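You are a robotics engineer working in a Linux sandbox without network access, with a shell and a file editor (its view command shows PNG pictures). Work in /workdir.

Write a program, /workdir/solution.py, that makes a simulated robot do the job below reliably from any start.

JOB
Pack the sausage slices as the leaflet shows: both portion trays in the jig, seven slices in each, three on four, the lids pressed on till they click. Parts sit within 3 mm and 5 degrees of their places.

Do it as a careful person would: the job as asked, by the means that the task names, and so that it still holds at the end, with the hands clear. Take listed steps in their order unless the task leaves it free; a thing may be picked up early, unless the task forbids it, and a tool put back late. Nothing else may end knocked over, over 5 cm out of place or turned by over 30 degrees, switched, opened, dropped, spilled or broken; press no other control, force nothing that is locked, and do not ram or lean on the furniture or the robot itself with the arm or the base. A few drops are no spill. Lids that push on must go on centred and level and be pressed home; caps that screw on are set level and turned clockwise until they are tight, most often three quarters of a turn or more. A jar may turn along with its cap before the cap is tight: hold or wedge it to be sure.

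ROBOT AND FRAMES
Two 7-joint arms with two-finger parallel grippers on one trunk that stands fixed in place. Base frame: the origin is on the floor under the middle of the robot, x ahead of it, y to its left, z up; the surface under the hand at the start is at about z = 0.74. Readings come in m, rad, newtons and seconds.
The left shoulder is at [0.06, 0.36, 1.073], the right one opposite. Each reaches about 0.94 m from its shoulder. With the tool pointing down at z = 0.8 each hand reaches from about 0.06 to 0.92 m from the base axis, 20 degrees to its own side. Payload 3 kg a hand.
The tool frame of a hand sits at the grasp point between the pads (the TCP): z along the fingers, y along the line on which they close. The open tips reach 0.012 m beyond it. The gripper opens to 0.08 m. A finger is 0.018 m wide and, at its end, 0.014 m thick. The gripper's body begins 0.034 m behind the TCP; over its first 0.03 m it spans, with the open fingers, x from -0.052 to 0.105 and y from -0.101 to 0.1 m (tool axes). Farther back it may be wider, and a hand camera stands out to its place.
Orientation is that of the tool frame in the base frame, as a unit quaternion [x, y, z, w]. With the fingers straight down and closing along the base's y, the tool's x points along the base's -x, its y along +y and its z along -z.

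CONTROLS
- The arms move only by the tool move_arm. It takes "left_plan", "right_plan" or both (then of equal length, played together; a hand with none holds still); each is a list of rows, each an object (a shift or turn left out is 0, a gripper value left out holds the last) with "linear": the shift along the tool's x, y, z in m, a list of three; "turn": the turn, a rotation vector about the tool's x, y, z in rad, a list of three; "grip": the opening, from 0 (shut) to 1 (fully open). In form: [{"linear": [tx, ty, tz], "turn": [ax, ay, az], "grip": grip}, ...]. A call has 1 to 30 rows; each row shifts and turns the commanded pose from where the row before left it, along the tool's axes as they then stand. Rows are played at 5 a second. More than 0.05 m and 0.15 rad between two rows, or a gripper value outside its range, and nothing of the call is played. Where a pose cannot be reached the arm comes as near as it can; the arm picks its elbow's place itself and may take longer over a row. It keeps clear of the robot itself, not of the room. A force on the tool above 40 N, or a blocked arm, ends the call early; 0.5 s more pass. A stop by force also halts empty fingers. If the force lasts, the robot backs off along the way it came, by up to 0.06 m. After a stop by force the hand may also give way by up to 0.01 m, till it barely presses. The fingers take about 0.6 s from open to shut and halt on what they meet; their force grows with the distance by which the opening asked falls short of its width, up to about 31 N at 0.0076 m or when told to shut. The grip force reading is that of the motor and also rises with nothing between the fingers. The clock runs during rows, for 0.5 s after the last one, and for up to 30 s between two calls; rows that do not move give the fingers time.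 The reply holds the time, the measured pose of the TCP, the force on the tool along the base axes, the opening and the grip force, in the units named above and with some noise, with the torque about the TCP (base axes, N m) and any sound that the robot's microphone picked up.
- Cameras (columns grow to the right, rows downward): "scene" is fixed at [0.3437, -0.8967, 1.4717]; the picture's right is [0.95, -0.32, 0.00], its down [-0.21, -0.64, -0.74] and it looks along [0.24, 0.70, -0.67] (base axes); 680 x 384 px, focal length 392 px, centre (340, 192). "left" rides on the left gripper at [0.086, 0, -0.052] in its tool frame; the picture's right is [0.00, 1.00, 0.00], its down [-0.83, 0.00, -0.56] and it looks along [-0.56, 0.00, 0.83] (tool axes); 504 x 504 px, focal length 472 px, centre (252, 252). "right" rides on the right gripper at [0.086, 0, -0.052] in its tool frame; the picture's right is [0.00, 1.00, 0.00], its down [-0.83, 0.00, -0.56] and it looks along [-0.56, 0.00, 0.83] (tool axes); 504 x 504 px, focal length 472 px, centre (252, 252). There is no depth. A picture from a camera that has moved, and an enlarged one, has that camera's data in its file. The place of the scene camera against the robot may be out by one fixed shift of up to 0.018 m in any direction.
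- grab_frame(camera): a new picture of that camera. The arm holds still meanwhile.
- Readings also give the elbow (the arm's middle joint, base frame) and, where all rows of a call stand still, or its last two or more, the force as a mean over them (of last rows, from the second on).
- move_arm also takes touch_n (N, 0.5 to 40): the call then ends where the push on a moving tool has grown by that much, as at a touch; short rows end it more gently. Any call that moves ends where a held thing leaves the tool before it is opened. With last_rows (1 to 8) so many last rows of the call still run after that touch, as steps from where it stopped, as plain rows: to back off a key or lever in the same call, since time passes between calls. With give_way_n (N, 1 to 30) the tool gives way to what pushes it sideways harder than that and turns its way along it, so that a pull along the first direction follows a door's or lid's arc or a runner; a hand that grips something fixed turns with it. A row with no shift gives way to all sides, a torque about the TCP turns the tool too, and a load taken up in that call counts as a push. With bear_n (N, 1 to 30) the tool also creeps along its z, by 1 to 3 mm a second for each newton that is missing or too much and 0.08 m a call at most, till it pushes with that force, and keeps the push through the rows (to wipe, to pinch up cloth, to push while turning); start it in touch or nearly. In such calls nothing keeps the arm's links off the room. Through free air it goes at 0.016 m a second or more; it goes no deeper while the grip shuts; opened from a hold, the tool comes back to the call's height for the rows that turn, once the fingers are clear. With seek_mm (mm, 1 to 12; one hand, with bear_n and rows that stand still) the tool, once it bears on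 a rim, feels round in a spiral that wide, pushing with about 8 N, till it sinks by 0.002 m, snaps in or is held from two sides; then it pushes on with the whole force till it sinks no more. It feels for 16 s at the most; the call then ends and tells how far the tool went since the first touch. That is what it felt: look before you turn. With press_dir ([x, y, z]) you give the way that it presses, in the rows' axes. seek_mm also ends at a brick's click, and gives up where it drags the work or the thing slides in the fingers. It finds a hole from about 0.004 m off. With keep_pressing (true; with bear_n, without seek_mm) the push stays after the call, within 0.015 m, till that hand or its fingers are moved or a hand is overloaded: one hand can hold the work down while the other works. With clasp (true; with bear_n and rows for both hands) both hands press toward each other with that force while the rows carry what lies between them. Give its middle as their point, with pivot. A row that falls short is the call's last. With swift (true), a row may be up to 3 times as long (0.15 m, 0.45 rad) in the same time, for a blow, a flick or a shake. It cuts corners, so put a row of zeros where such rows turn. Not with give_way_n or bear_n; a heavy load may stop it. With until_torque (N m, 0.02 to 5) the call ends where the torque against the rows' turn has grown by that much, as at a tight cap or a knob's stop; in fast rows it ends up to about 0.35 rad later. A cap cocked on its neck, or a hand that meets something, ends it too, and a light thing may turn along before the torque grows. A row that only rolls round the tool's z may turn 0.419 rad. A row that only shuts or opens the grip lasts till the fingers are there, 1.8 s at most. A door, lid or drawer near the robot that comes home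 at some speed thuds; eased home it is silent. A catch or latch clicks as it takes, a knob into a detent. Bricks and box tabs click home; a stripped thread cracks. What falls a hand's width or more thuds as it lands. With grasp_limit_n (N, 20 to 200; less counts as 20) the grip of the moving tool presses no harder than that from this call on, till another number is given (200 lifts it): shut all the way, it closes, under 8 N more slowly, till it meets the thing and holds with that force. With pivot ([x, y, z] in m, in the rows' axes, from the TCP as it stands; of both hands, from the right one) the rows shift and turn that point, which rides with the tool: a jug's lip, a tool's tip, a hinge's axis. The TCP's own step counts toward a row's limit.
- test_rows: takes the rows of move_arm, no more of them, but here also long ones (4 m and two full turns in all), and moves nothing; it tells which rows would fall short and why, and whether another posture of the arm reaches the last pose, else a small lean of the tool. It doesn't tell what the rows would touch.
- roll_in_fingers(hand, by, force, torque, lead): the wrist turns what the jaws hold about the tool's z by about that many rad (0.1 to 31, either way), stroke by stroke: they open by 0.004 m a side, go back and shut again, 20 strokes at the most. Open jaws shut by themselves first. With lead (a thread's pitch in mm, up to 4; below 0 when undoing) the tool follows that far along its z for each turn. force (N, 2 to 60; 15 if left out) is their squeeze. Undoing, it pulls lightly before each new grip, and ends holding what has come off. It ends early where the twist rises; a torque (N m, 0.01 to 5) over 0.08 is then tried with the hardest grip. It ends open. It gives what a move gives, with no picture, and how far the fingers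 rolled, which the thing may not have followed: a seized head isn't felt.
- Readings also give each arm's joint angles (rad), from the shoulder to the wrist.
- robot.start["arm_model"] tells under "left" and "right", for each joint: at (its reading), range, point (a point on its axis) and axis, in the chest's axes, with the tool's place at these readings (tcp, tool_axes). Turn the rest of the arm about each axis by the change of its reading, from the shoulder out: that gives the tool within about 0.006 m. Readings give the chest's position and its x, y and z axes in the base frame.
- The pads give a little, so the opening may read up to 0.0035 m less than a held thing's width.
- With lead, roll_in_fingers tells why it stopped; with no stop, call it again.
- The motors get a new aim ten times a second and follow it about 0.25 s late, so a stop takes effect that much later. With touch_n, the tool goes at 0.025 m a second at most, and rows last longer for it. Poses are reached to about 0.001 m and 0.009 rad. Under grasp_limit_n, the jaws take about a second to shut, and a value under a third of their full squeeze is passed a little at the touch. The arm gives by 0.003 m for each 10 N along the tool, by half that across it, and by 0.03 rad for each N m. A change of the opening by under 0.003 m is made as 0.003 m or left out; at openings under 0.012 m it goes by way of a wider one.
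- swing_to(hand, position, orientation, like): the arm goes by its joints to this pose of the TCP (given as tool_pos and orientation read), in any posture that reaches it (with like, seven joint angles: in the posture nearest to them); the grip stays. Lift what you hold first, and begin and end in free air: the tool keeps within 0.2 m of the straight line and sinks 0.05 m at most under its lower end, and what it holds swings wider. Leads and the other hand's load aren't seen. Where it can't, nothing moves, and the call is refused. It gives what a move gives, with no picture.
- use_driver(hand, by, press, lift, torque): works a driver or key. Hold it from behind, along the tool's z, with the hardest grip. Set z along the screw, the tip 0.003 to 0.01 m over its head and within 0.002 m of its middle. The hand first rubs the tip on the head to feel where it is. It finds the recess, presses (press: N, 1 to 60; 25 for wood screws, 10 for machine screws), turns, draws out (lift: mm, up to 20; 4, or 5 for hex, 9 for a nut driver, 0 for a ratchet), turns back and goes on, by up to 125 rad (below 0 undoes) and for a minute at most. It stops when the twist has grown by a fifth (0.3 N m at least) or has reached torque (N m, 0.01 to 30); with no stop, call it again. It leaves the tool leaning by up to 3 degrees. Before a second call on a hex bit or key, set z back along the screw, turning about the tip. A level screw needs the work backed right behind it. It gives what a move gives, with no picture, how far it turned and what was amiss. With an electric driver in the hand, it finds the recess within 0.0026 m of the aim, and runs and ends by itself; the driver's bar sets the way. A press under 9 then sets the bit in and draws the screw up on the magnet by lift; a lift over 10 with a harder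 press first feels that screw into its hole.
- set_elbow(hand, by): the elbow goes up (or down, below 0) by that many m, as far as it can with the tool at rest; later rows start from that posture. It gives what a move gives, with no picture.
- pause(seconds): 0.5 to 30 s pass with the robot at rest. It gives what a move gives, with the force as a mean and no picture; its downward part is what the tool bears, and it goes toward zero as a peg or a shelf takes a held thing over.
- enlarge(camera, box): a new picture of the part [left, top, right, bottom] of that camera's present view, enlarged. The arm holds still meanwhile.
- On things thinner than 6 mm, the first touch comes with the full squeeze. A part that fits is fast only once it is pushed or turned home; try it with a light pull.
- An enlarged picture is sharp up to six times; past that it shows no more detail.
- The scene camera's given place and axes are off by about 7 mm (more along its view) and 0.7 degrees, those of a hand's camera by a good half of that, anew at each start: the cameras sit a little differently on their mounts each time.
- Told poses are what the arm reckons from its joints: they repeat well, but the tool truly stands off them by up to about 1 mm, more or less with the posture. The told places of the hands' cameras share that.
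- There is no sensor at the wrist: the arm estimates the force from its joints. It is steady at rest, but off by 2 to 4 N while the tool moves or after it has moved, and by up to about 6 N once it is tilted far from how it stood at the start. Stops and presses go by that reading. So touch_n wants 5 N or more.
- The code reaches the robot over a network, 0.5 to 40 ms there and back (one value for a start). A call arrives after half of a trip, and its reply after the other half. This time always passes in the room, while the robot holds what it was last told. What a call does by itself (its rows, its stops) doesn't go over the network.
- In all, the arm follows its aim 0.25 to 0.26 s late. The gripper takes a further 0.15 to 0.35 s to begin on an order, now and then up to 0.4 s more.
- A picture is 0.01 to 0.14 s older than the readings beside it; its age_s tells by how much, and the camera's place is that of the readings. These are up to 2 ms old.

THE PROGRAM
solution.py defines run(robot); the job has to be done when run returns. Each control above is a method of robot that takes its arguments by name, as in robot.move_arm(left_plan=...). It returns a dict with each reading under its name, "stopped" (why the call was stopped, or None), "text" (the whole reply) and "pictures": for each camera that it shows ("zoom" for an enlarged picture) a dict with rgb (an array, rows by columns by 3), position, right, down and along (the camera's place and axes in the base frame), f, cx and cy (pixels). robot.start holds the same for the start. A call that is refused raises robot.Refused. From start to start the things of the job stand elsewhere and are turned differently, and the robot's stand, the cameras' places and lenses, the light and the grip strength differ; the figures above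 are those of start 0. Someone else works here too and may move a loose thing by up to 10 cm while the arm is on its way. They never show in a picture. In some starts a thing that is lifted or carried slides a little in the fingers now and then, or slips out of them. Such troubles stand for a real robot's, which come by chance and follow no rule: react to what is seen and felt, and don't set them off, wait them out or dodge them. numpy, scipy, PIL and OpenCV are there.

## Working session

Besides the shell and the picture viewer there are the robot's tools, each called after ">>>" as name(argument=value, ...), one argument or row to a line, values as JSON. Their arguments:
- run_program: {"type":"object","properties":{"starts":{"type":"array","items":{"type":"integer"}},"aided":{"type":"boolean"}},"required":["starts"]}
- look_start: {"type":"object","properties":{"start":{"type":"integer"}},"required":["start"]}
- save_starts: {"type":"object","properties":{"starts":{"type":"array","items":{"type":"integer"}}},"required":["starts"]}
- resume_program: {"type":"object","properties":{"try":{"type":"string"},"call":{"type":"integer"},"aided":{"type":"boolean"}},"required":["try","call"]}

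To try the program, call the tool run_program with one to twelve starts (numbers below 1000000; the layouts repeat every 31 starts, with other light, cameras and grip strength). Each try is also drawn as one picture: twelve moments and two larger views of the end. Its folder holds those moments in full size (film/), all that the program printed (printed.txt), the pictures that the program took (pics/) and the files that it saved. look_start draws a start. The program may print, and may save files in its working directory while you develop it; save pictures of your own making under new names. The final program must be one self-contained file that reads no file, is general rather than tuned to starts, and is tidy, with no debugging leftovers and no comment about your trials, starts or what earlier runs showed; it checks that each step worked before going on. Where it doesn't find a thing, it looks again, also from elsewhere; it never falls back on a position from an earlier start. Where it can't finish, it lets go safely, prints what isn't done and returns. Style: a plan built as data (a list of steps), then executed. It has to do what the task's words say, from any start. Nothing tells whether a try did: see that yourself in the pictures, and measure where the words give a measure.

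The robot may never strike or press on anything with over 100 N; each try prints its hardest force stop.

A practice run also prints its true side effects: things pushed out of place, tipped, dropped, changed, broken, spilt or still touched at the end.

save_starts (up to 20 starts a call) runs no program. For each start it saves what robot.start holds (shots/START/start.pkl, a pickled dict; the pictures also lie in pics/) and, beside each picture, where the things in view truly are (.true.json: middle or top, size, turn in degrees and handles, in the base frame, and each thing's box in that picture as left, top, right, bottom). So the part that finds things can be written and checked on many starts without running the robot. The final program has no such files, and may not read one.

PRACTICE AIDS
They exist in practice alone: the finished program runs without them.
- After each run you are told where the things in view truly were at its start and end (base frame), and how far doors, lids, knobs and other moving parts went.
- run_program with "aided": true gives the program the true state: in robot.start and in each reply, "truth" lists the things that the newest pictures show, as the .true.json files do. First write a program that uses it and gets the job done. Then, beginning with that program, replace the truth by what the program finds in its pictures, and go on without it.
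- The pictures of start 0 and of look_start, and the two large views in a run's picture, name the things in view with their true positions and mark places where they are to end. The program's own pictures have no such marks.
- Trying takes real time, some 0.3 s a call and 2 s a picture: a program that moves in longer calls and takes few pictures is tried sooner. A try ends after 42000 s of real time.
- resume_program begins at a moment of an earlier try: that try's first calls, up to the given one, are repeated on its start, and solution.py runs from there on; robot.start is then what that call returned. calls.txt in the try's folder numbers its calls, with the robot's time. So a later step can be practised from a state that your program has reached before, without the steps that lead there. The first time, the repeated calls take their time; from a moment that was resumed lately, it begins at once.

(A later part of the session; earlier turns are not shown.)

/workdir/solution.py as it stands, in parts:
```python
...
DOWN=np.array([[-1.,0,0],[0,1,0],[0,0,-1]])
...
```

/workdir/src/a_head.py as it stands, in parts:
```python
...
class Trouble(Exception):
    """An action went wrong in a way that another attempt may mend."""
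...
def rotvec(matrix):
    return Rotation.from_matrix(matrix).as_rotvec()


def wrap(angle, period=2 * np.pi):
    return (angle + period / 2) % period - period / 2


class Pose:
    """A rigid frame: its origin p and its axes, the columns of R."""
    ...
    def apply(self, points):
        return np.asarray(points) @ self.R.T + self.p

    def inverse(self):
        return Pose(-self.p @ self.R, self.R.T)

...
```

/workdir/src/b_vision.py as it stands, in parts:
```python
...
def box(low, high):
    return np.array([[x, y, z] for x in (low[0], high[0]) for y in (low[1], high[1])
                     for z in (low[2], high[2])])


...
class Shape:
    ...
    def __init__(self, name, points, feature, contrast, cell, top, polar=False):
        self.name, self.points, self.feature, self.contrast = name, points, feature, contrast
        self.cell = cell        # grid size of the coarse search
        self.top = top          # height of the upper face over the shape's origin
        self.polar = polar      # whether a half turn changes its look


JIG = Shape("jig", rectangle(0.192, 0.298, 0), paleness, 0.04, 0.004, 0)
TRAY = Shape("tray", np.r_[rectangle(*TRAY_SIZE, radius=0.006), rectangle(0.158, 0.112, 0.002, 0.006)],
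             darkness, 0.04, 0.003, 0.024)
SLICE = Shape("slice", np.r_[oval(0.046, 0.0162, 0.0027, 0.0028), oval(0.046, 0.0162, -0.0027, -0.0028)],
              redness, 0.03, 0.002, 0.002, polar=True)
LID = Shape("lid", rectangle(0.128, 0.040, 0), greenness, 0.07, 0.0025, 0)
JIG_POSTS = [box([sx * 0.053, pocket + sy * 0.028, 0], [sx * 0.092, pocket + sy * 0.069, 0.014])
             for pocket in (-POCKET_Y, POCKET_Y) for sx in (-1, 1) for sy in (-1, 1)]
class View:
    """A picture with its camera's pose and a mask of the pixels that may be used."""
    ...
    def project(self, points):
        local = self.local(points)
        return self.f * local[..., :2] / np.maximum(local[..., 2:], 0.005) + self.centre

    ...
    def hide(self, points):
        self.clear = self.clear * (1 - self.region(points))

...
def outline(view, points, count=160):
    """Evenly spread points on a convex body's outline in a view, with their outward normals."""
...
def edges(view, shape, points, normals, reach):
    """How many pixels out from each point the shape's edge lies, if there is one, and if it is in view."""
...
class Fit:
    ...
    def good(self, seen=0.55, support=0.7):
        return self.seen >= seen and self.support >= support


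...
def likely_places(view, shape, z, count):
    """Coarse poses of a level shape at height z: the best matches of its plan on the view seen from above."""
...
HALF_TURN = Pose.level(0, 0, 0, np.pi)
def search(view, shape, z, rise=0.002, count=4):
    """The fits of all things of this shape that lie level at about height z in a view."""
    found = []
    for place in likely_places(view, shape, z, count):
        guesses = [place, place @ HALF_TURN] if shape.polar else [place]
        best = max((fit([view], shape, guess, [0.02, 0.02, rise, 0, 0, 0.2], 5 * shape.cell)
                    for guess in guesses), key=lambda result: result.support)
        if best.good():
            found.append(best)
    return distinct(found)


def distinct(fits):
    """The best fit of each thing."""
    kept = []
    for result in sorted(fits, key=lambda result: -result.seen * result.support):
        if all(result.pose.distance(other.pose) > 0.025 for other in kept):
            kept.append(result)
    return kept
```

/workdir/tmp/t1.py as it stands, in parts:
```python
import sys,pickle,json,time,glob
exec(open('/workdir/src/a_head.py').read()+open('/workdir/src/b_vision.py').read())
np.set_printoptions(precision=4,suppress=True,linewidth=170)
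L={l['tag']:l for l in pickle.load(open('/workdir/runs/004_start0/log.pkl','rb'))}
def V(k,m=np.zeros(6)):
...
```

```bash
cd /workdir/src; python3 - <<'E'
s=open('b_vision.py').read()
s=s.replace("return distinct(found)","return distinct(shape, found)").replace("def distinct(fits):","def distinct(shape, fits):").replace("result.pose.distance(other.pose) > 0.025","result.pose.distance(other.pose) > shape.spacing")
s=s.replace("        self.polar = polar      # whether a half turn changes its look\n","        self.polar = polar      # whether a half turn changes its look\n        self.spacing = 1.5 * points[:, :2].max(0).min()     # fits nearer than this are of one thing\n")
open('b_vision.py','w').write(s)
E
cat > c_arm.py <<'E'
# ---------------------------------------------------------------- arms

class Aim:
    """A place for the TCP. At yaw 0 the camera is on the robot's side; a tilt raises the camera."""

    def __init__(self, p, yaw=0.0, tilt=0.0):
        self.p, self.yaw, self.tilt = np.array(p, float), yaw, tilt

    @staticmethod
    def over(pose, z, tilt=0.0):
        return Aim([*pose.p[:2], z], pose.yaw, tilt)

    def at(self, z):
        return Aim([*self.p[:2], z], self.yaw, self.tilt)

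    @property
    def pose(self):
        return Pose(self.p, rot([0, 0, self.yaw]) @ rot([0, self.tilt, 0]) @ DOWN)


class Arm:
    CAMERA = np.array([0.086, 0.0, -0.052])
    CAMERA_AXIS = np.array([-0.56, 0.0, 0.83])
    WRIST_MIDDLE, WRIST_SWING = -0.785, 2.70
    STRETCH = 0.707         # the most that the wrist's centre may be from the shoulder

    def __init__(self, robot, side):
        self.robot, self.side = robot, side
        self.reply = robot.start
        self.mount = np.zeros(6)
        self.aim = Aim(self.tool.p, self.level.yaw)
        self.parked = False
        self.jig = None     # the jig's pose as this arm finds it

    def reading(self, name):
        return self.reply[f"{self.side}_{name}"]

    @property
    def tool(self):
        return Pose(self.reading("tool_pos"), Rotation.from_quat(self.reading("orientation")).as_matrix())

    @property
    def level(self):
        """The level frame at the TCP whose yaw is that of the tool."""
        closing = self.tool.R[:, 1]
        return Pose.level(*self.tool.p, np.arctan2(-closing[0], closing[1]))

    def wrist_turn(self, aim):
        """How far the last joint is from the middle of its range at this aim."""
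        x, y, _ = aim.p - SHOULDER[self.side]
        return wrap(SIGN[self.side] * (aim.yaw - np.arctan2(y, x)) - self.WRIST_MIDDLE)

    def unwound_yaw(self, aim):
        x, y, _ = aim.p - SHOULDER[self.side]
        return np.arctan2(y, x) + SIGN[self.side] * (self.wrist_turn(aim) + self.WRIST_MIDDLE)

    def stretch(self, aim):
        axis = aim.pose.R[:, 2]
        wrist = aim.p - 0.207 * axis - SHOULDER[self.side]
        return np.hypot(np.linalg.norm(np.cross(wrist, axis)) - 0.088, wrist @ axis)

    def reaches(self, aim):
        return self.stretch(aim) <= self.STRETCH and abs(self.wrist_turn(aim)) <= self.WRIST_SWING

    def viewing(self, point, yaw, tilt, distance):
        """The aim that puts a point in the middle of the camera's picture."""
        return Aim(point - Aim([0, 0, 0], yaw, tilt).pose.apply(self.CAMERA + distance * self.CAMERA_AXIS),
                   yaw, tilt)

    def play(self, rows, **options):
        """Play rows; returns why they were stopped, if they were."""
        for first in range(0, len(rows), 30):
            self.reply = self.robot.move_arm(**{f"{self.side}_plan": rows[first:first + 30]}, **options)
            if self.reply["stopped"]:
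                break
        return self.reply["stopped"]

    def rows(self, aim, step):
        """The rows of a straight way from the measured pose to an aim."""
        last = self.tool
        start = Aim(last.p, self.level.yaw, np.arcsin(last.R[2, 0]))
        yaw = self.unwound_yaw(start)
        turn, tip = self.unwound_yaw(aim) - yaw, aim.tilt - start.tilt
        count = int(max(np.linalg.norm(aim.p - start.p) / step, np.hypot(turn, tip) / 0.12)) + 1
        rows = []
        for share in np.arange(1, count + 1) / count:
            pose = Aim(start.p + share * (aim.p - start.p), yaw + share * turn, start.tilt + share * tip).pose
            change, last = last.inverse() @ pose, pose
            rows.append({"linear": change.p.tolist(), "turn": rotvec(change.R).tolist()})
        return rows

    def arrived(self, aim, within):
        miss = aim.pose.inverse() @ self.tool
        return np.linalg.norm(miss.p) < within and np.linalg.norm(rotvec(miss.R)) < 12 * within

    def move(self, aim, step=0.04, opening=None):
        """Go straight to an aim through free air."""
        self.aim, self.parked = aim, False
        for _ in range(3):
            rows = self.rows(aim, step)
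            if opening is not None:
                rows[0]["grip"] = opening / FULL_OPENING
            if self.play(rows):
                raise Trouble(f"the {self.side} arm was stopped: {self.reply['stopped']}")
            if self.arrived(aim, 0.004):
                return
        raise Trouble(f"the {self.side} arm fell short of {np.round(aim.p, 3)}")

    def settle(self, aim):
        """Go to an aim, and take out what friction in the joints leaves over."""
        self.move(aim, 0.015)
        for _ in range(2):
            if not self.arrived(aim, 0.0006):
                self.move(aim)

    def feel(self, aim, force=8.0, step=0.004):
        """Go slowly toward an aim; returns whether something was touched on the way."""
        self.aim = aim
        return bool(self.play(self.rows(aim, step), touch_n=force))

    def rise(self, z):
        if self.tool.p[2] < z - 0.003:
            self.move(Aim(self.tool.p, self.level.yaw, self.aim.tilt).at(z), 0.02)

    def grip(self, opening):
        self.play([{"grip": opening / FULL_OPENING}], grasp_limit_n=20)

    def look(self):
        """A view from the hand's camera, without the fingers."""
        view = View(self.robot.grab_frame(camera=self.side)["pictures"][self.side], self.mount)
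        inside = self.reading("gripper_width") / 2
        for sign in (-1, 1):
            view.hide(self.tool.apply(box([-0.01, sign * (inside - 0.002), -0.015],
                                          [0.011, sign * (inside + FINGER + 0.003), TIP + 0.001])))
        return view


E
cat > d_job.py <<'E'
# ---------------------------------------------------------------- the job

LOOKOUTS = {"right": [(0.55, -0.12), (0.52, -0.36), (0.52, -0.58), (0.76, -0.55), (0.76, -0.34), (0.76, -0.13)],
            "left": [(0.52, 0.08), (0.52, 0.28), (0.52, 0.48), (0.76, 0.44), (0.76, 0.24), (0.76, 0.04)]}
JIG_VIEWS = [(0, 0.55, 0.34), (0, 0.0, 0.33), (45, 0.1, 0.20), (90, 0.5, 0.36), (90, 0.0, 0.30),
             (135, 0.1, 0.20), (180, 0.3, 0.34), (180, 0.0, 0.24), (-45, 0.3, 0.25)]
SLOTS = [("lower", -1.5), ("lower", 1.5), ("lower", -0.5), ("lower", 0.5), ("upper", -1), ("upper", 1), ("upper", 0)]


class Packer:
    def __init__(self, robot):
        self.arms = {side: Arm(robot, side) for side in ("right", "left")}
        self.table = NOMINAL_TABLE
        self.loose = {TRAY: [], SLICE: [], LID: []}
        self.vacant = []
        self.trays = {}
        self.laid = {"right": {}, "left": {}}

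    # Getting about and finding things.

    def take_turn(self, arm):
        """Make room for an arm by parking the other."""
        for other in self.arms.values():
            if other is not arm:
                self.park(other)
        return arm

    def park(self, arm):
        if not arm.parked:
            arm.rise(self.table + 0.14)
            arm.move(Aim([0.42, SIGN[arm.side] * 0.48, self.table + 0.29]))
            arm.parked = True

    def travel(self, arm, aim, opening=None):
        """Go to an aim over everything that stands on the table."""
        self.take_turn(arm)
        height = self.table + 0.075
        arm.rise(height)
        arm.move(aim.at(max(aim.p[2], height)), opening=opening)
        if aim.p[2] < height:
            arm.move(aim, 0.02)

    def lookouts(self, arm):
        for x, y in LOOKOUTS[arm.side]:
            self.travel(arm, arm.viewing([x, y, self.table], 0, 0.45 if x < 0.6 else 0.15, 0.40), FULL_OPENING)
            yield arm.look()

    def resting_height(self, shape):
        return self.table + {TRAY: 0, SLICE: PLATE + SLICE_THICKNESS / 2, LID: LID_HEIGHT}[shape]

    def pocket(self, arm, side):
        return arm.jig @ Pose.level(0, SIGN[side] * POCKET_Y, 0)

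    def loose_in(self, arm, view, shape):
        """The fits of the things of this shape in a view that aren't packed yet."""
        found = search(view, shape, self.resting_height(shape), 0.0005, 16 if shape is SLICE else 4)
        return [result for result in found
                if all(result.pose.distance(self.pocket(arm, side)) > 0.08 for side in self.trays)]

    def survey(self):
        found = {shape: [] for shape in self.loose}
        for arm in sorted(self.arms.values(), key=lambda arm: arm.parked):
            for view in self.lookouts(arm):
                for shape in found:
                    found[shape] += self.loose_in(arm, view, shape)
        self.loose = {shape: [result.pose for result in distinct(shape, fits)] for shape, fits in found.items()}

    def spot(self, arm, shape, pose):
        """Find a thing again in the present view, near where it was."""
        self.loose[shape] = [other for other in self.loose[shape] if other.distance(pose) > shape.spacing]
        found = [result.pose for result in self.loose_in(arm, arm.look(), shape)]
        nearest = min(found, key=pose.distance, default=None)
        if nearest is None or nearest.distance(pose) > (0.03 if shape is SLICE else 0.15):
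            raise Trouble(f"a {shape.name} is no longer where it was seen")
        return nearest

    # Steps.

    def calibrate(self, side):
        """Find the jig and its height with one arm, and how that arm's camera sits on its mount."""
        arm = self.arms[side]
        jig = next((other.jig for other in self.arms.values() if other.jig), None)
        if jig is None:
            for view in self.lookouts(arm):
                found = [result for result in search(view, JIG, self.table + PLATE, 0.01) if result.good(0.8)]
                if found:
                    jig = Pose.level(*found[0].pose.p, wrap(found[0].pose.yaw, np.pi))
                    break
            else:
                raise Trouble("the jig wasn't found")
        probe = Aim.over(jig @ Pose.level(0, SIGN[side] * POCKET_Y, 0), jig.p[2] + TIP + 0.025)
        self.travel(arm, probe, 0.014)
        if not arm.feel(probe.at(jig.p[2] - 0.008), 7, 0.002):
            raise Trouble("the jig's plate wasn't felt")
        jig = Pose.level(*jig.p[:2], arm.tool.p[2] - TIP, jig.yaw)
        self.table = jig.p[2] - PLATE
        views = []
        for yaw, tilt, distance in JIG_VIEWS:
            point = jig.apply([0, SIGN[side] * (0.09 if distance < 0.28 else 0.01), 0])
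            aim = arm.viewing(point, -SIGN[side] * np.radians(yaw), tilt, distance)
            if arm.reaches(aim):
                self.travel(arm, aim, FULL_OPENING)
                views.append(arm.look())
                for post in JIG_POSTS:
                    views[-1].hide(jig.apply(post))
        result = fit(views, JIG, jig, [0.02, 0.02, 0, 0, 0, 0.05], 0.016, arm.mount)
        if len(views) < 4 or not result.good(0.25, 0.8):
            arm.mount[:] = 0
            raise Trouble(f"the {side} camera couldn't be calibrated")
        arm.jig = result.pose

    def choose(self, shape, plans):
        """The cheapest of the plans (cost first) for the loose things of a shape."""
        for fresh in (False, True):
            if fresh:
                self.survey()
            options = [plan for pose in self.loose[shape] for arm in self.arms.values()
                       for plan in plans(arm, pose)]
            if options:
                return min(options, key=lambda plan: plan[0])[1:]
        raise Trouble(f"no loose {shape.name} is in reach")

    def overhead(self, arm, pose, distance):
        """Look down on a thing from as steeply as the arm can."""
        for tilt in (0.5, 0.35, 0.2, 0.0):
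            aim = arm.viewing(pose.p, 0, tilt, distance)
            if arm.reaches(aim):
                break
        self.travel(arm, aim, FULL_OPENING)

    def load_tray(self, side):
        def plans(arm, tray):
            for end in (0, np.pi):
                for wall in (-1, 1):
                    hold = Pose.level(0, 0, 0, end) @ Pose.level(-0.015, wall * (TRAY_SIZE[1] - TRAY_WALL) / 2, 0.026)
                    pick = tray @ hold
                    finger = abs(arm.jig.inverse().apply(pick.apply([0, wall * 0.03, 0]))[:2])
                    cramped = (finger < [0.11, 0.165]).all()
                    for goal in (self.pocket(arm, side), self.pocket(arm, side) @ HALF_TURN):
                        aims = [Aim.over(pose, pose.p[2]) for pose in (pick, goal @ hold)]
                        if all(arm.reaches(aim) for aim in aims):
                            turn = abs(arm.unwound_yaw(aims[0]) - arm.unwound_yaw(aims[1]))
                            cost = (10 * cramped + 5 * tray.distance(goal) + 0.3 * turn + 0.1 * abs(wrap(aims[1].yaw))
                                    + max(map(arm.stretch, aims)))
                            yield cost, arm, tray, hold, goal

        arm, tray, *_ = self.choose(TRAY, plans)
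        self.overhead(arm, tray, 0.27)
        tray = self.spot(arm, TRAY, tray)
        self.loose[TRAY].append(tray)
        options = list(plans(arm, tray))
        if not options:
            raise Trouble("the tray has moved out of reach")
        _, _, _, hold, goal = min(options, key=lambda plan: plan[0])
        pick = Aim.over(tray @ hold, self.table + hold.p[2])
        self.travel(arm, pick.at(self.table + 0.062), 0.03)
        check = fit([arm.look()], TRAY, tray, [0.003, 0.003, 0, 0, 0, 0.02], 0.005)
        if not check.good(0.12, 0.5) or check.pose.distance(tray) > 0.004:
            raise Trouble("the tray has moved")
        if arm.feel(pick):
            raise Trouble("a finger met something beside the tray's wall")
        arm.settle(pick)
        arm.grip(0)
        if not 0.0015 < arm.reading("gripper_width") < 0.006:
            raise Trouble("the tray's wall isn't between the fingers")
        held = arm.tool.inverse() @ tray
        fit([arm.look()], TRAY, arm.tool @ held, [0.005, 0.002, 0.0005, 0, 0, 0.02], 0.006)
        self.loose[TRAY].remove(tray)
        arm.rise(self.table + 0.07)
        put = Aim.over(goal @ hold, arm.jig.p[2] + hold.p[2])
        arm.move(put.at(self.table + 0.07), 0.03)
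        arm.settle(put.at(put.p[2] + 0.02))
        result = fit([arm.look()], TRAY, arm.tool @ held, [0.005, 0.002, 0.0005, 0, 0, 0.02], 0.006)
        if result.good(0.1, 0.5):
            put = Aim.over(goal @ result.pose.inverse() @ arm.level, put.p[2])
        arm.settle(put.at(put.p[2] + 0.017))
        arm.feel(put.at(put.p[2] - 0.003), 7, 0.002)
        arm.grip(0.02)
        self.trays[side] = self.pocket(arm, side)
        self.inspect(arm, side)

    def inspect(self, arm, side):
        """Look down into a pack; measures the tray and returns the view."""
        pocket = self.pocket(arm, side)
        yaw = pocket.yaw - SIGN[arm.side] * np.pi / 2
        for tilt in (0.5, 0.4, 0.3, 0.2):
            camera = pocket.apply([0, SIGN[arm.side] * 0.01, 0.235])
            aim = Aim(camera - Aim([0, 0, 0], yaw, tilt).pose.apply(arm.CAMERA), yaw, tilt)
            if arm.reaches(aim):
                break
        self.travel(arm, aim, FULL_OPENING)
        view = arm.look()
        result = fit([view], TRAY, pocket, [0.004, 0.004, 0.0005, 0, 0, 0.03], 0.006)
        self.trays[side] = result.pose
        for slot in self.laid[side]:
            self.laid[side][slot] = fit([view], SLICE, self.slot_pose(side, slot), [0.004, 0.004, 0, 0, 0, 0.1], 0.004)
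        return view

    def slot_pose(self, side, slot):
        layer, index = slot
        z = PLATE + SLICE_THICKNESS * (0.5 if layer == "lower" else 1.5)
        return self.trays[side] @ Pose.level(index * PITCH, 0, z, -np.pi / 2)

    def slice_grasp(self, arm, pose, flip, tilt=0.0):
        """The aim that holds a slice by its sides, the tips just clear of what it lies on."""
        z = pose.p[2] - SLICE_THICKNESS / 2 + 0.002 + TIP * np.cos(tilt) + 0.009 * np.sin(tilt)
        return Aim([*pose.p[:2], z], pose.yaw + flip, tilt)

    def slice_grasps(self, arm, pose, side):
        """Ways to take a slice: (cost, aim, whether it can go to the pack as it is then held)."""
        direct = np.pi if arm.side == "right" else 0.0
        pocket = self.pocket(arm, side)
        serves = all(arm.reaches(Aim.over(pocket @ Pose.level(x, 0, 0, direct - np.pi / 2), pocket.p[2] + 0.02))
                     for x in (-0.045, 0.045))
        if not serves:
            return
        aim = self.slice_grasp(arm, pose, direct)
        if arm.reaches(aim):
            yield arm.stretch(aim), aim, True
            return
        for flip in (0, np.pi):
            for tilt in np.arange(0, 0.66, 0.05):
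                aim = self.slice_grasp(arm, pose, flip, tilt)
                if arm.reaches(aim):
                    yield 2 + tilt, aim, False
                    break

    def take_slice(self, side):
        """Take the handiest slice; returns the arm, the slice's pose in its tool frame and if it is fit to lay."""
        def plans(arm, pose):
            for cost, aim, direct in self.slice_grasps(arm, pose, side):
                yield cost + 0.5 * arm.parked + 0.2 * pose.distance(self.pocket(arm, side)) * 0, arm, pose, aim, direct

        arm, pose, aim, direct = self.choose(SLICE, plans)
        self.travel(arm, aim.at(aim.p[2] + 0.065), 0.046)
        pose = self.spot(arm, SLICE, pose)
        self.loose[SLICE].append(pose)
        options = list(plans(arm, pose))
        if not options:
            raise Trouble("the slice is out of reach")
        *_, grasp, direct = min(options, key=lambda plan: plan[0])
        if abs(wrap(grasp.yaw - aim.yaw)) > 0.5:
            arm.move(grasp.at(grasp.p[2] + 0.065))
        arm.move(grasp.at(grasp.p[2] + 0.014), 0.02)
        if arm.feel(grasp):
            raise Trouble("a finger met something beside the slice")
        arm.settle(grasp)
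        self.pinch(arm, SLICE_WIDTH)
        self.loose[SLICE].remove(pose)
        if direct:
            self.vacant.append(pose)
        held = arm.tool.inverse() @ pose
        arm.rise(self.table + 0.065)
        return arm, held, direct

    def pinch(self, arm, width):
        """Shut the fingers gently on a soft thing of this width."""
        opening = width - 0.0037
        for _ in range(2):
            arm.grip(opening)
            arm.play([{}, {}])
            if arm.reading("finger_force") > 2.5:
                return
            opening = min(opening, arm.reading("gripper_width")) - 0.0031
        raise Trouble("there is nothing between the fingers")

    def in_hand(self, arm, shape, held):
        """Measure where a thing now is in the tool frame."""
        result = fit([arm.look()], shape, arm.tool @ held, [0.005, 0.001, 0.002, 0.02, 0.05, 0.05], 0.005)
        if not result.good(0.2, 0.5):
            raise Trouble(f"the {shape.name} isn't seen in the fingers")
        return arm.tool.inverse() @ result.pose

    def carrying(self, arm, held, goal, z):
        """The aim, at the present tilt, that brings a held thing over a goal."""
        thing = arm.tool @ held
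        return Aim.over(goal @ Pose.level(*thing.p, thing.yaw).inverse() @ arm.level, z, arm.aim.tilt)

    def restage(self, arm, held):
        """Lay a slice down on a steel sheet where it can be taken upright."""
        def stretch(place):
            return arm.stretch(Aim(place.p))

        free = [place for place in self.vacant if all(place.distance(other) > 0.045 for other in self.loose[SLICE])]
        place = min(free, key=stretch)
        aims = [self.carrying(arm, held, goal, arm.tool.p[2]) for goal in (place, place @ HALF_TURN)]
        aim = min((aim for aim in aims if arm.reaches(aim)), key=lambda aim: abs(wrap(aim.yaw - arm.aim.yaw)))
        z = arm.tool.p[2] - (arm.tool @ held).p[2] + place.p[2]
        arm.move(aim, 0.03)
        arm.move(aim.at(z + 0.012), 0.02)
        arm.feel(aim.at(z + 0.0005))
        pose = arm.tool @ held
        arm.grip(0.046)
        self.vacant.remove(place)
        self.loose[SLICE].append(Pose.level(*pose.p[:2], place.p[2], pose.yaw))

    def lay_slice(self, side, slot):
        arm, held, direct = self.take_slice(side)
        while not direct:
            self.restage(arm, held)
            arm, held, direct = self.take_slice(side)
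        layer, index = slot
        floor = arm.jig.p[2] + PLATE
        end = abs(index) > 1
        goal = self.slot_pose(side, (layer, np.sign(index) * 0.0425 / PITCH) if end else slot)
        tips = floor + (0.0075 if end else 0.0220 if index == 0 else 0.0125 if layer == "upper" else 0.0118)
        hover = self.table + 0.062
        arm.move(self.carrying(arm, held, goal, hover), 0.03)
        held = self.in_hand(arm, SLICE, held)
        aim = self.carrying(arm, held, goal, tips + TIP)
        arm.settle(aim.at(aim.p[2] + 0.012))
        arm.feel(aim)
        arm.settle(aim)
        arm.grip(0.039)
        arm.rise(floor + 0.040)
        if end:
            self.push_to_end(arm, side, index)
        self.laid[side][slot] = None
        self.inspect(arm, side)

    def push_to_end(self, arm, side, index):
        """The fingers don't fit between an end slice and the wall, so it is pushed the last of the way."""
        tray, z = self.trays[side], arm.jig.p[2] + PLATE + 0.0065 + TIP
        start = Aim([*tray.p[:2], z], arm.aim.yaw)
        arm.move(start.at(arm.tool.p[2]), opening=0.014)
        arm.move(start.at(z + 0.012), 0.02)
        if arm.feel(start):
            raise Trouble("the fingers met something in the tray")
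        way = abs(index) * PITCH + 0.0005 - SLICE_WIDTH / 2 - FINGER - arm.reading("gripper_width") / 2
        arm.feel(Aim([*tray.apply([np.sign(index) * way, 0, 0])[:2], z], start.yaw), 12)
        arm.move(Aim([*tray.apply([np.sign(index) * (way - 0.004), 0, 0])[:2], z + 0.002], start.yaw))

    def close_lid(self, side):
        def plans(arm, lid):
            for pick in (lid, lid @ HALF_TURN):
                for goal in (self.pocket(arm, side), self.pocket(arm, side) @ HALF_TURN):
                    aims = [Aim.over(pick, lid.p[2]), Aim.over(goal, goal.p[2] + LID_HOME)]
                    if all(arm.reaches(aim) for aim in aims):
                        turn = abs(arm.unwound_yaw(aims[0]) - arm.unwound_yaw(aims[1]))
                        yield 5 * lid.distance(goal) + 0.3 * turn + 0.1 * abs(wrap(aims[1].yaw)), arm, pick, goal

        arm, lid, _ = self.choose(LID, plans)
        self.inspect(arm, side)
        self.overhead(arm, lid, 0.22)
        lid = self.spot(arm, LID, lid)
        self.loose[LID].append(lid)
        options = list(plans(arm, lid))
        if not options:
            raise Trouble("the lid has moved out of reach")
        _, _, pick, goal = min(options, key=lambda plan: plan[0])
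        grasp = Aim.over(pick, self.table + LID_HEIGHT + 0.002)
        self.travel(arm, grasp.at(grasp.p[2] + 0.025), 0.062)
        check = fit([arm.look()], LID, pick, [0.003, 0.003, 0, 0, 0, 0.02], 0.005)
        if not check.good(0.3) or check.pose.distance(pick) > 0.004:
            raise Trouble("the lid has moved")
        if arm.feel(grasp):
            raise Trouble("a finger met something beside the lid's grip")
        arm.settle(grasp)
        self.pinch(arm, 0.043)
        self.loose[LID].remove(lid)
        held = arm.tool.inverse() @ check.pose
        arm.rise(self.table + 0.09)
        tray = self.trays[side]
        goal = tray if abs(wrap(tray.yaw - goal.yaw)) < 1 else tray @ HALF_TURN
        home = arm.jig.p[2] + LID_HOME
        arm.move(self.carrying(arm, held, goal, self.table + 0.09), 0.03)
        arm.settle(self.carrying(arm, held, goal, home + 0.016))
        held = self.in_hand(arm, LID, held)
        aim = self.carrying(arm, held, goal, home + arm.tool.p[2] - (arm.tool @ held).p[2])
        arm.settle(aim.at(aim.p[2] + 0.011))
        arm.feel(aim, 6, 0.002)
        arm.grip(0.06)
        arm.rise(home + TIP + 0.012)
        arm.grip(0.014)
        press = Aim.over(goal, home + TIP - 0.004)
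        arm.feel(press, 6, 0.002)
        for _ in range(14):
            arm.play(arm.rows(press.at(arm.tool.p[2] - 0.001), 0.01) + [{}, {}])
            if "snap" in arm.reply["text"] or arm.reading("contact_force")[2] > 32:
                break
        arm.rise(home + 0.04)
        fit([self.inspect(arm, side)], LID, goal @ Pose.level(0, 0, LID_HOME), [0.004, 0.004, 0.003, 0.02, 0.02, 0.03])

    def let_go(self, arm):
        arm.grip(min(FULL_OPENING, arm.reading("gripper_width") + 0.01))
        arm.rise(self.table + 0.09)

    def stand_clear(self):
        for arm in self.arms.values():
            self.park(arm)


PLAN = (
    [("calibrate", "right"), ("calibrate", "left"), ("survey",)]
    + [("load_tray", side) for side in ("right", "left")]
    + [("lay_slice", side, slot) for layer in ("lower", "upper") for side in ("right", "left")
       for slot in SLOTS if slot[0] == layer]
    + [("close_lid", side) for side in ("right", "left")]
    + [("stand_clear",)]
)


def run(robot):
    packer = Packer(robot)
    for number, (action, *arguments) in enumerate(PLAN):
        for _ in range(3):
            try:
                getattr(packer, action)(*arguments)
                break
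            except Trouble as trouble:
                print(f"{action} {arguments}: {trouble}")
                for arm in packer.arms.values():
                    packer.let_go(arm)
        else:
            print("Not done:", PLAN[number:])
            return
E
cat > z_debug.py <<'E'


# ================================================================ development logging
import pickle as _pk, time as _time, traceback as _tb, builtins as _bi
np.set_printoptions(precision=4, suppress=True, linewidth=170)
_LOG = []; _OUT = []; _S = dict(truth=[], n=0, pic=0)
def _note(*a): _OUT.append(f"[{_S['n']:4d}] " + ' '.join(str(x) for x in a))
def print(*a): _note('PRINT', *a); _bi.print(f"[{_S['n']}]", *a)
def _r(v, k=1000, d=1): return np.round(np.array(v, float) * k, d).tolist()
def _true(name, p):
    T = [t for t in _S['truth'] or [] if name in t['name'] and (name != 'tray' or 'lid' not in t['name'])]
    return min(T, key=lambda t: np.linalg.norm(np.array(t['centre']) - p), default=None)
def _err(shape, pose):
    t = _true(shape.name, pose.p)
    if t is None: return ''
    c = np.array(t['centre']) + [0, 0, dict(tray=-0.016, lid=0.011).get(shape.name, 0)]
    if np.linalg.norm(c - pose.p) > 0.06: return 'no truth'
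    dy = np.degrees(pose.yaw) - t['yaw'] - (0 if shape.name == 'slice' else 90)
    return f"ERR {_r(pose.p - c)} {wrap(dy, 360 if shape.name == 'slice' else 180):.1f} tilt {t['tilt']}"
class _Proxy:
    def __init__(s, r): s.r = r; s.start = r.start; s.Refused = r.Refused; _S['truth'] = r.start.get('truth')
    def __getattr__(s, name):
        def call(**k):
            _S['n'] += 1
            r = getattr(s.r, name)(**k)
            if r.get('truth') is not None: _S['truth'] = r['truth']
            rec = dict(r)
            if r.get('pictures'):
                _S['pic'] = _S['n']
                rec['pictures'] = {c: {a: b for a, b in p.items() if a != 'rgb'} for c, p in r['pictures'].items()}
            _LOG.append((name, k, rec))
            if name == 'move_arm':
                h = 'left' if 'left_plan' in k else 'right'
                extra = [l for l in r['text'].split('\n') if not l.startswith(('time_s', 'left', 'right', 'chest', 'truth', 'stopped'))]
                if extra or r['stopped']: _note('   ', h, 'STOP' if r['stopped'] else '', (r['stopped'] or '')[:150], extra or '', _r(r[h + '_tool_pos']), r[h + '_contact_force'], r[h + '_gripper_width'])
            return r
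        return call
def _wrap_method(cls, name, after=None):
    f = getattr(cls, name)
    def g(self, *a, **k):
        if after is None: _note(name, *[getattr(x, 'side', getattr(x, 'name', x)) for x in a if isinstance(x, (str, tuple, Arm, Shape, float))])
        r = f(self, *a, **k)
        if after: after(self, r, *a)
        return r
    setattr(cls, name, g)
_fit, _search = fit, search
def fit(views, shape, guess, *a, **k):
    r = _fit(views, shape, guess, *a, **k)
    if not _S.get('quiet'):
        _note(f"    fit {shape.name} pic {_S['pic']} moved {_r((guess.inverse() @ r.pose).p)} {_r(rotvec(guess.R.T @ r.pose.R), 57.3)} seen {r.seen:.2f} sup {r.support:.2f}", _err(shape, r.pose))
    return r
def search(view, shape, *a, **k):
    _S['quiet'] = True
    try: return _search(view, shape, *a, **k)
    finally: _S['quiet'] = False
for _n in vars(Packer).copy():
    if _n in ('calibrate', 'survey', 'load_tray', 'lay_slice', 'close_lid', 'restage', 'let_go', 'take_slice', 'push_to_end', 'nudge_slice', 'recover', 'put_back', 'press_lid', 'clear_stray', 'check_pack'): _wrap_method(Packer, _n)
_wrap_method(Packer, 'calibrate', lambda s, r, side: _note('    mount', _r(s.arms[side].mount), 'jig', _r(s.arms[side].jig.p), round(s.arms[side].jig.yaw, 4)))
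_wrap_method(Packer, 'survey', lambda s, r, *a: _note('    found', {k.name: len(v) for k, v in s.loose.items()}))
_wrap_method(Packer, 'spot', lambda s, r, arm, shape, pose, *a: _note(f"    spot {shape.name} {arm.side} pic {_S['pic']} at {_r(r.p, d=0)} yaw {np.degrees(r.yaw):.0f} tilt {arm.aim.tilt:.2f} moved {_r(r.p - pose.p)}", _err(shape, r)))
_wrap_method(Packer, 'pinch', lambda s, r, arm, *a: _note('    pinch', arm.reading('gripper_width'), arm.reading('finger_force')))
_run = run
def run(robot):
    t = _time.time()
    try: _run(_Proxy(robot))
    except Exception:
        print(_tb.format_exc())
    finally:
        _note('real', round(_time.time() - t), 's')
        open('notes.txt', 'w').write('\n'.join(_OUT) + '\n')
        _pk.dump(({k: v for k, v in robot.start.items() if k != 'pictures'}, _LOG), open('log.pkl', 'wb'))
E
cat > /workdir/build.sh <<'E'
#!/bin/bash
cd /workdir; cat src/[a-e]_*.py > pack.py
if [ "$1" = clean ]; then cp pack.py solution.py; else cat pack.py src/z_debug.py > solution.py; fi
python3 -c "import ast;ast.parse(open('/workdir/solution.py').read())" && python3 -c "exec(open('/workdir/solution.py').read())" && wc -l pack.py
E
chmod +x /workdir/build.sh; /workdir/build.sh
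```

```text
868 pack.py
```

>>> run_program(
  starts=[1],
  aided=true,
)

```text
start 1: the program ran to its end; ended at 145 s after 111 calls; force stops 0; side effects: none; picture: runs/008_start1/film.png
truly, at the start (base frame, m): portion tray middle [0.648, 0.11, 0.756], turned -85.0 degrees; frozen sausage slice middle [0.828, 0.316, 0.749], turned -3.0 degrees; frozen sausage slice middle [0.821, 0.255, 0.749], turned 175.0 degrees; frozen sausage slice middle [0.828, 0.194, 0.749], turned 2.0 degrees; frozen sausage slice middle [0.826, 0.133, 0.749], turned -179.0 degrees; frozen sausage slice middle [0.823, 0.072, 0.749], turned 3.0 degrees; frozen sausage slice middle [0.826, 0.011, 0.749], turned 175.0 degrees; frozen sausage slice middle [0.825, -0.05, 0.749], turned -5.0 degrees; portion tray middle [0.6, -0.44, 0.756], turned 87.0 degrees; frozen sausage slice middle [0.83, -0.167, 0.749], turned 3.0 degrees; frozen sausage slice middle [0.826, -0.228, 0.749], turned -177.0 degrees; frozen sausage slice middle [0.826, -0.289, 0.749], turned -2.0 degrees; frozen sausage slice middle [0.832, -0.35, 0.749], turned 178.0 degrees; frozen sausage slice middle [0.826, -0.411, 0.749], turned -5.0 degrees; frozen sausage slice middle [0.829, -0.472, 0.749], turned 179.0 degrees; frozen sausage slice middle [0.821, -0.533, 0.749], turned 1.0 degrees
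truly, at the end (base frame, m): portion tray middle [0.63, -0.206, 0.76], turned -90.0 degrees; frozen sausage slice middle [0.828, 0.316, 0.749], turned -3.0 degrees; frozen sausage slice middle [0.821, 0.255, 0.749], turned 175.0 degrees; frozen sausage slice middle [0.828, 0.194, 0.749], turned 2.0 degrees; frozen sausage slice middle [0.826, 0.133, 0.749], turned -179.0 degrees; frozen sausage slice middle [0.823, 0.072, 0.749], turned 3.0 degrees; frozen sausage slice middle [0.826, 0.011, 0.749], turned 175.0 degrees; frozen sausage slice middle [0.825, -0.05, 0.749], turned -5.0 degrees; portion tray middle [0.626, -0.349, 0.756], turned 87.0 degrees; frozen sausage slice middle [0.83, -0.167, 0.749], turned 3.0 degrees; frozen sausage slice middle [0.826, -0.228, 0.749], turned -177.0 degrees; frozen sausage slice middle [0.826, -0.289, 0.749], turned -2.0 degrees; frozen sausage slice middle [0.832, -0.35, 0.749], turned 178.0 degrees; frozen sausage slice middle [0.826, -0.411, 0.749], turned -5.0 degrees; frozen sausage slice middle [0.829, -0.472, 0.749], turned 179.0 degrees; frozen sausage slice middle [0.821, -0.533, 0.749], turned 1.0 degrees
[77] load_tray ['right']: the tray has moved
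[82] load_tray ['right']: a tray is no longer where it was seen
[109] load_tray ['right']: the left arm fell short of [ 0.629 -0.269  0.911]
[111] Not done: [('load_tray', 'right'), ('load_tray', 'left'), ('lay_slice', 'right', ('lower', -1.5)), ('lay_slice', 'right', ('lower', 1.5)), ('lay_slice', 'right', ('lower', -0.5)), ('lay_slice', 'right', ('lower', 0.5)), ('lay_slice', 'left', ('lower', -1.5)), ('lay_slice', 'left', ('lower', 1.5)), ('lay_slice', 'left', ('lower', -0.5)), ('lay_slice', 'left', ('lower', 0.5)), ('lay_slice', 'right', ('upper', -1)), ('lay_slice', 'right', ('upper', 1)), ('lay_slice', 'right', ('upper', 0)), ('lay_slice', 'left', ('upper', -1)), ('lay_slice', 'left', ('upper', 1)), ('lay_slice', 'left', ('upper', 0)), ('close_lid', 'right'), ('close_lid', 'left'), ('stand_clear',)]
```

```bash
cd /workdir; cat runs/008_start1/notes.txt | cut -c1-260; ls runs/008_start1/pics | grep png | tr '\n' ' '
cat > tmp/tp.py <<'E'
import sys,glob,numpy as np,cv2
from PIL import Image
run=glob.glob(f'/workdir/runs/{int(sys.argv[1]):03d}_*')[0]; n=int(sys.argv[2]); sc=float(sys.argv[3])
ims=[]
for t in sys.argv[4:]:
    f=glob.glob(f'{run}/pics/{int(t):03d}_*.png')[0]
    i=np.array(Image.open(f).convert('RGB')); i=cv2.resize(i,None,fx=sc,fy=sc,interpolation=cv2.INTER_AREA); cv2.putText(i,t,(4,14),0,0.45,(255,255,0),1); ims.append(i)
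H=max(i.shape[0] for i in ims);W=max(i.shape[1] for i in ims)
C=np.zeros((-(-len(ims)//n)*H,n*W,3),np.uint8)
for k,i in enumerate(ims): C[k//n*H:k//n*H+i.shape[0],k%n*W:k%n*W+i.shape[1]]=i
Image.fromarray(C).save('/workdir/tmp/a.png')
E
```

```text
[   0] calibrate right
[   6]     right STOP stopped in row 17 (right hand): the force on the tool changed by as much as was asked; the commanded pose now lies on the row's line, as far along as   [632.8, -206.3, 756.3] [-0.3, 1.4, 1.7] 0.0143
[  26]     fit jig pic 26 moved [-1.5, 1.7, 0.0] [-0.0, 0.0, 0.3] seen 0.43 sup 0.92 
[  26]     mount [1.1, -0.6, 3.4, 1.2, 0.6, -7.1] jig [630.8, -128.4, 744.3] 0.005
[  26] calibrate left
[  31]     left STOP stopped in row 16 (left hand): the force on the tool changed by as much as was asked; the commanded pose now lies on the row's line, as far along as t  [630.7, -52.9, 756.0] [0.5, -1.0, 0.1] 0.014
[  47]     fit jig pic 47 moved [-1.0, -0.9, -0.0] [0.0, 0.0, -0.6] seen 0.41 sup 0.94 
[  47]     mount [2.6, 0.8, -2.0, -9.9, -8.0, 9.5] jig [629.8, -129.3, 744.0] -0.0054
[  47] survey
[  72]     found {'tray': 3, 'slice': 14, 'lid': 3}
[  72] load_tray right
[  74]     spot tray right pic 74 at [601.0, -441.0, 739.0] yaw -2 tilt 0.50 moved [-1.7, -1.4, -0.4] ERR [1.3, -1.3, -0.8] 0.8 tilt 0
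[  77]     fit tray pic 77 moved [0.0, 0.0, 0.0] [0.0, 0.0, 0.0] seen 0.36 sup 0.00 no truth
[  77] PRINT load_tray ['right']: the tray has moved
[  77] let_go right
[  79] let_go left
[  80] load_tray right
[  82] PRINT load_tray ['right']: a tray is no longer where it was seen
[  82] let_go right
[  83] let_go left
[  84] load_tray right
[  87]     spot tray left pic 87 at [648.0, 109.0, 740.0] yaw 5 tilt 0.50 moved [2.9, -1.3, -0.0] ERR [0.2, -0.7, -0.3] 0.0 tilt 0
[  90]     fit tray pic 90 moved [-2.4, 1.2, -0.0] [-0.0, -0.0, -0.6] seen 0.38 sup 0.84 ERR [-2.3, 0.3, -0.3] -0.6 tilt 0
[  96]     fit tray pic 96 moved [-1.7, 0.2, -0.0] [0.0, -0.0, -0.4] seen 0.17 sup 0.54 ERR [-1.4, 0.3, -0.3] -0.4 tilt 0
[ 100]     fit tray pic 100 moved [-1.6, 0.3, -0.0] [0.0, -0.0, -0.4] seen 0.17 sup 0.57 ERR [-0.6, 0.6, -0.1] -1.0 tilt 1
[ 104]     left STOP stopped in row 11 (left hand): the force on the tool changed by as much as was asked; the commanded pose now lies on the row's line, as far along as t  [616.1, -150.3, 770.1] [1.8, 1.1, 0.3] 0.0025
[ 109] PRINT load_tray ['right']: the left arm fell short of [ 0.629 -0.269  0.911]
[ 109] let_go right
[ 110] let_go left
[ 111] PRINT Not done: [('load_tray', 'right'), ('load_tray', 'left'), ('lay_slice', 'right', ('lower', -1.5)), ('lay_slice', 'right', ('lower', 1.5)), ('lay_slice', 'right', ('lower', -0.5)), ('lay_slice', 'right', ('lower', 0.5)), ('lay_slice', 'left', ('low
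[ 111] real 82 s
000_left.png 000_right.png 000_scene.png 003_right.png 011_right.png 013_right.png 016_right.png 018_right.png 020_right.png 023_right.png 025_right.png 027_right.png 031_right.png 041_left.png 044_left.png 046_left.png 048_left.png 051_left.png 053_left.png 057_left.png 059_left.png 062_left.png 064_left.png 067_left.png 069_left.png 072_left.png 076_right.png 078_right.png 081_right.png 083_right.png 085_right.png 088_right.png 090_right.png 094_right.png 099_right.png 105_left.png 109_left.png 116_left.png 120_left.png 
```

```bash
cd /workdir; cat > tmp/off.py <<'E'
import sys,pickle,json,time,glob
from PIL import Image
exec(open('/workdir/pack.py').read())
np.set_printoptions(precision=4,suppress=True,linewidth=170)
class Run:
    def __init__(s,n):
        s.dir=glob.glob(f'/workdir/runs/{n:03d}_*')[0]; s.start,s.log=pickle.load(open(s.dir+'/log.pkl','rb'))
        files=sorted(glob.glob(s.dir+'/pics/*.png'),key=lambda f:int(f.split('/')[-1].split('_')[0]))[3:]
        s.file=dict(zip([i+1 for i,(nm,k,r) in enumerate(s.log) if r.get('pictures')],files))
        s.notes=open(s.dir+'/notes.txt').read().split('\n'); s.mount={}; s.jig={}
        side=None
        for l in s.notes:
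            w=l[7:].split()
            if w[:1]==['calibrate']: side=w[1]
            if w[:1]==['mount']:
                s.mount[side]=np.array(eval(l[l.index('mount')+5:l.index('jig')]))/1000
                s.jig[side]=Pose.level(*np.array(eval(l[l.index('jig')+3:l.rindex(']')+1]))/1000,float(w[-1]))
    def side(s,n): return s.log[n-1][1]['camera']
    def pic(s,n):
        p=dict(s.log[n-1][2]['pictures'][s.side(n)]); p['rgb']=np.array(Image.open(s.file[n]).convert('RGB')); return p
    def truth(s,n): return s.log[n-1][2].get('truth') or []
    def arm(s,n,mount=None):
        side=s.side(n); run=s
        class R:
            start=next((r for nm,k,r in s.log[n-1::-1] if nm=='move_arm'),s.start)
            def grab_frame(self,camera): return {'pictures':{camera:run.pic(n)}}
        a=Arm(R(),side); a.mount=(s.mount.get(side,np.zeros(6)) if mount is None else mount).copy(); a.jig=s.jig.get(side); return a
    def view(s,n,mount=None): return s.arm(n,mount).look()
def tpose(t):
    n=t['name']; dz=0.011 if 'lid' in n else -0.016 if 'tray' in n else 0
    return Pose.level(*(np.array(t['centre'])+[0,0,dz]),np.radians(t['yaw']+(0 if 'slice' in n else 90)))
def tshape(t): n=t['name']; return LID if 'lid' in n else TRAY if 'tray' in n else SLICE if 'slice' in n else None
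def draw(v,items=(),scale=1,gain=1,reach=0.0015):
    im=np.clip(v.rgb*gain*(0.6+0.4*v.clear[...,None]),0,255).astype('u1'); im=cv2.resize(im,None,fx=scale,fy=scale,interpolation=cv2.INTER_CUBIC)
    for sh,pose in items:
        P,N=outline(v,pose.apply(sh.points)); off,found,seen,span,sc=edges(v,sh,P,N,reach)
        for p,o,f,se,n,k in zip(v.project(P),off,found,seen,N,sc):
            ok=f and abs(o)<max(1.8,0.0008*k)
            cv2.circle(im,tuple(np.rint((p+0.5)*scale-0.5).astype(int).tolist()),1,(0,255,0) if ok else (255,255,0) if se else (0,0,255),-1)
    return im
def tile(ims,n,out='/workdir/tmp/a.png',labels=None):
    H=max(i.shape[0] for i in ims);W=max(i.shape[1] for i in ims)
    C=np.zeros((-(-len(ims)//n)*H,n*W,3),np.uint8)
    for k,i in enumerate(ims):
        i=np.ascontiguousarray(i)
        if labels: cv2.putText(i,str(labels[k]),(4,14),0,0.45,(255,255,0),1)
        C[k//n*H:k//n*H+i.shape[0],k%n*W:k%n*W+i.shape[1]]=i
    Image.fromarray(C).save(out)
def show(f): return f"{np.round(f.pose.p*1000,1)} {np.degrees(f.pose.yaw):.1f} seen {f.seen:.2f} sup {f.support:.2f}"
E
cat > tmp/tp.py <<'E'
from off import *
r=Run(int(sys.argv[1])); sc=float(sys.argv[3]); ns=[int(a) for a in sys.argv[4:]]
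tile([cv2.resize(r.pic(n)['rgb'],None,fx=sc,fy=sc,interpolation=cv2.INTER_AREA) for n in ns],int(sys.argv[2]),labels=ns)
E
cd tmp; cat > t2.py <<'E'
from off import *
r=Run(8); ims=[];lab=[]
for n in r.file:
    if 47<n<=72 or n in(74,82,87):
        v=r.view(n); it=[]
        for sh,z in((TRAY,0.74),(LID,0.762)):
            for f in search(v,sh,z,0.0005): print(n,sh.name,show(f)); it.append((sh,f.pose))
        if n in (50,52,62,74,82): ims.append(draw(v,it)); lab.append(n)
v=r.view(82)
for p in likely_places(v,TRAY,0.74,4): print(p.p,p.yaw,show(fit([v],TRAY,p,[.02,.02,.0005,0,0,.2],0.015)))
t=[t for t in r.truth(90) if 'tray' in t['name']][0]
ims.append(draw(r.view(90),[(TRAY,tpose(t))])); lab.append(90)
tile(ims,3,labels=lab)
E
python3 t2.py
```

```text
51 tray [648.9 106.1 740. ] 4.5 seen 0.56 sup 0.80
51 lid [591.8 318.8 761.8] 41.3 seen 1.00 sup 1.00
53 lid [590.1 316.9 761.9] 41.3 seen 0.86 sup 1.00
53 lid [555.  286.  761.9] 41.5 seen 0.62 sup 0.76
55 lid [588.2 319.6 762. ] 40.9 seen 0.61 sup 0.98
57 tray [668.5  86.9 740.2] -84.5 seen 0.62 sup 0.75
57 lid [590.  320.4 761.9] 40.8 seen 0.60 sup 1.00
59 tray [645.4 110.6 739.7] 4.6 seen 0.76 sup 0.71
64 tray [ 602.9 -439.8  739.6] -2.2 seen 1.00 sup 0.76
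66 lid [ 571.4 -614.1  761.8] -27.7 seen 1.00 sup 1.00
72 tray [815.4  14.4 740.2] -90.5 seen 0.76 sup 0.83
74 tray [ 601.2 -441.3  739.2] -2.2 seen 1.00 sup 0.76
87 tray [648.2 109.3 739.7] 5.0 seen 1.00 sup 0.70
[ 0.625 -0.353  0.74 ] 0.0 [ 625.3 -346.7  739.8] -1.1 seen 0.58 sup 0.48
[ 0.625 -0.383  0.74 ] 0.0 [ 624.5 -383.   739.8] -4.4 seen 0.79 sup 0.18
[ 0.655 -0.335  0.74 ] 1.4660765716752369 [ 645.  -324.6  740. ] 87.4 seen 0.49 sup 0.69
[ 0.601 -0.329  0.74 ] -1.5707963267948963 [ 601.6 -325.9  739.9] -88.8 seen 0.58 sup 0.37
```

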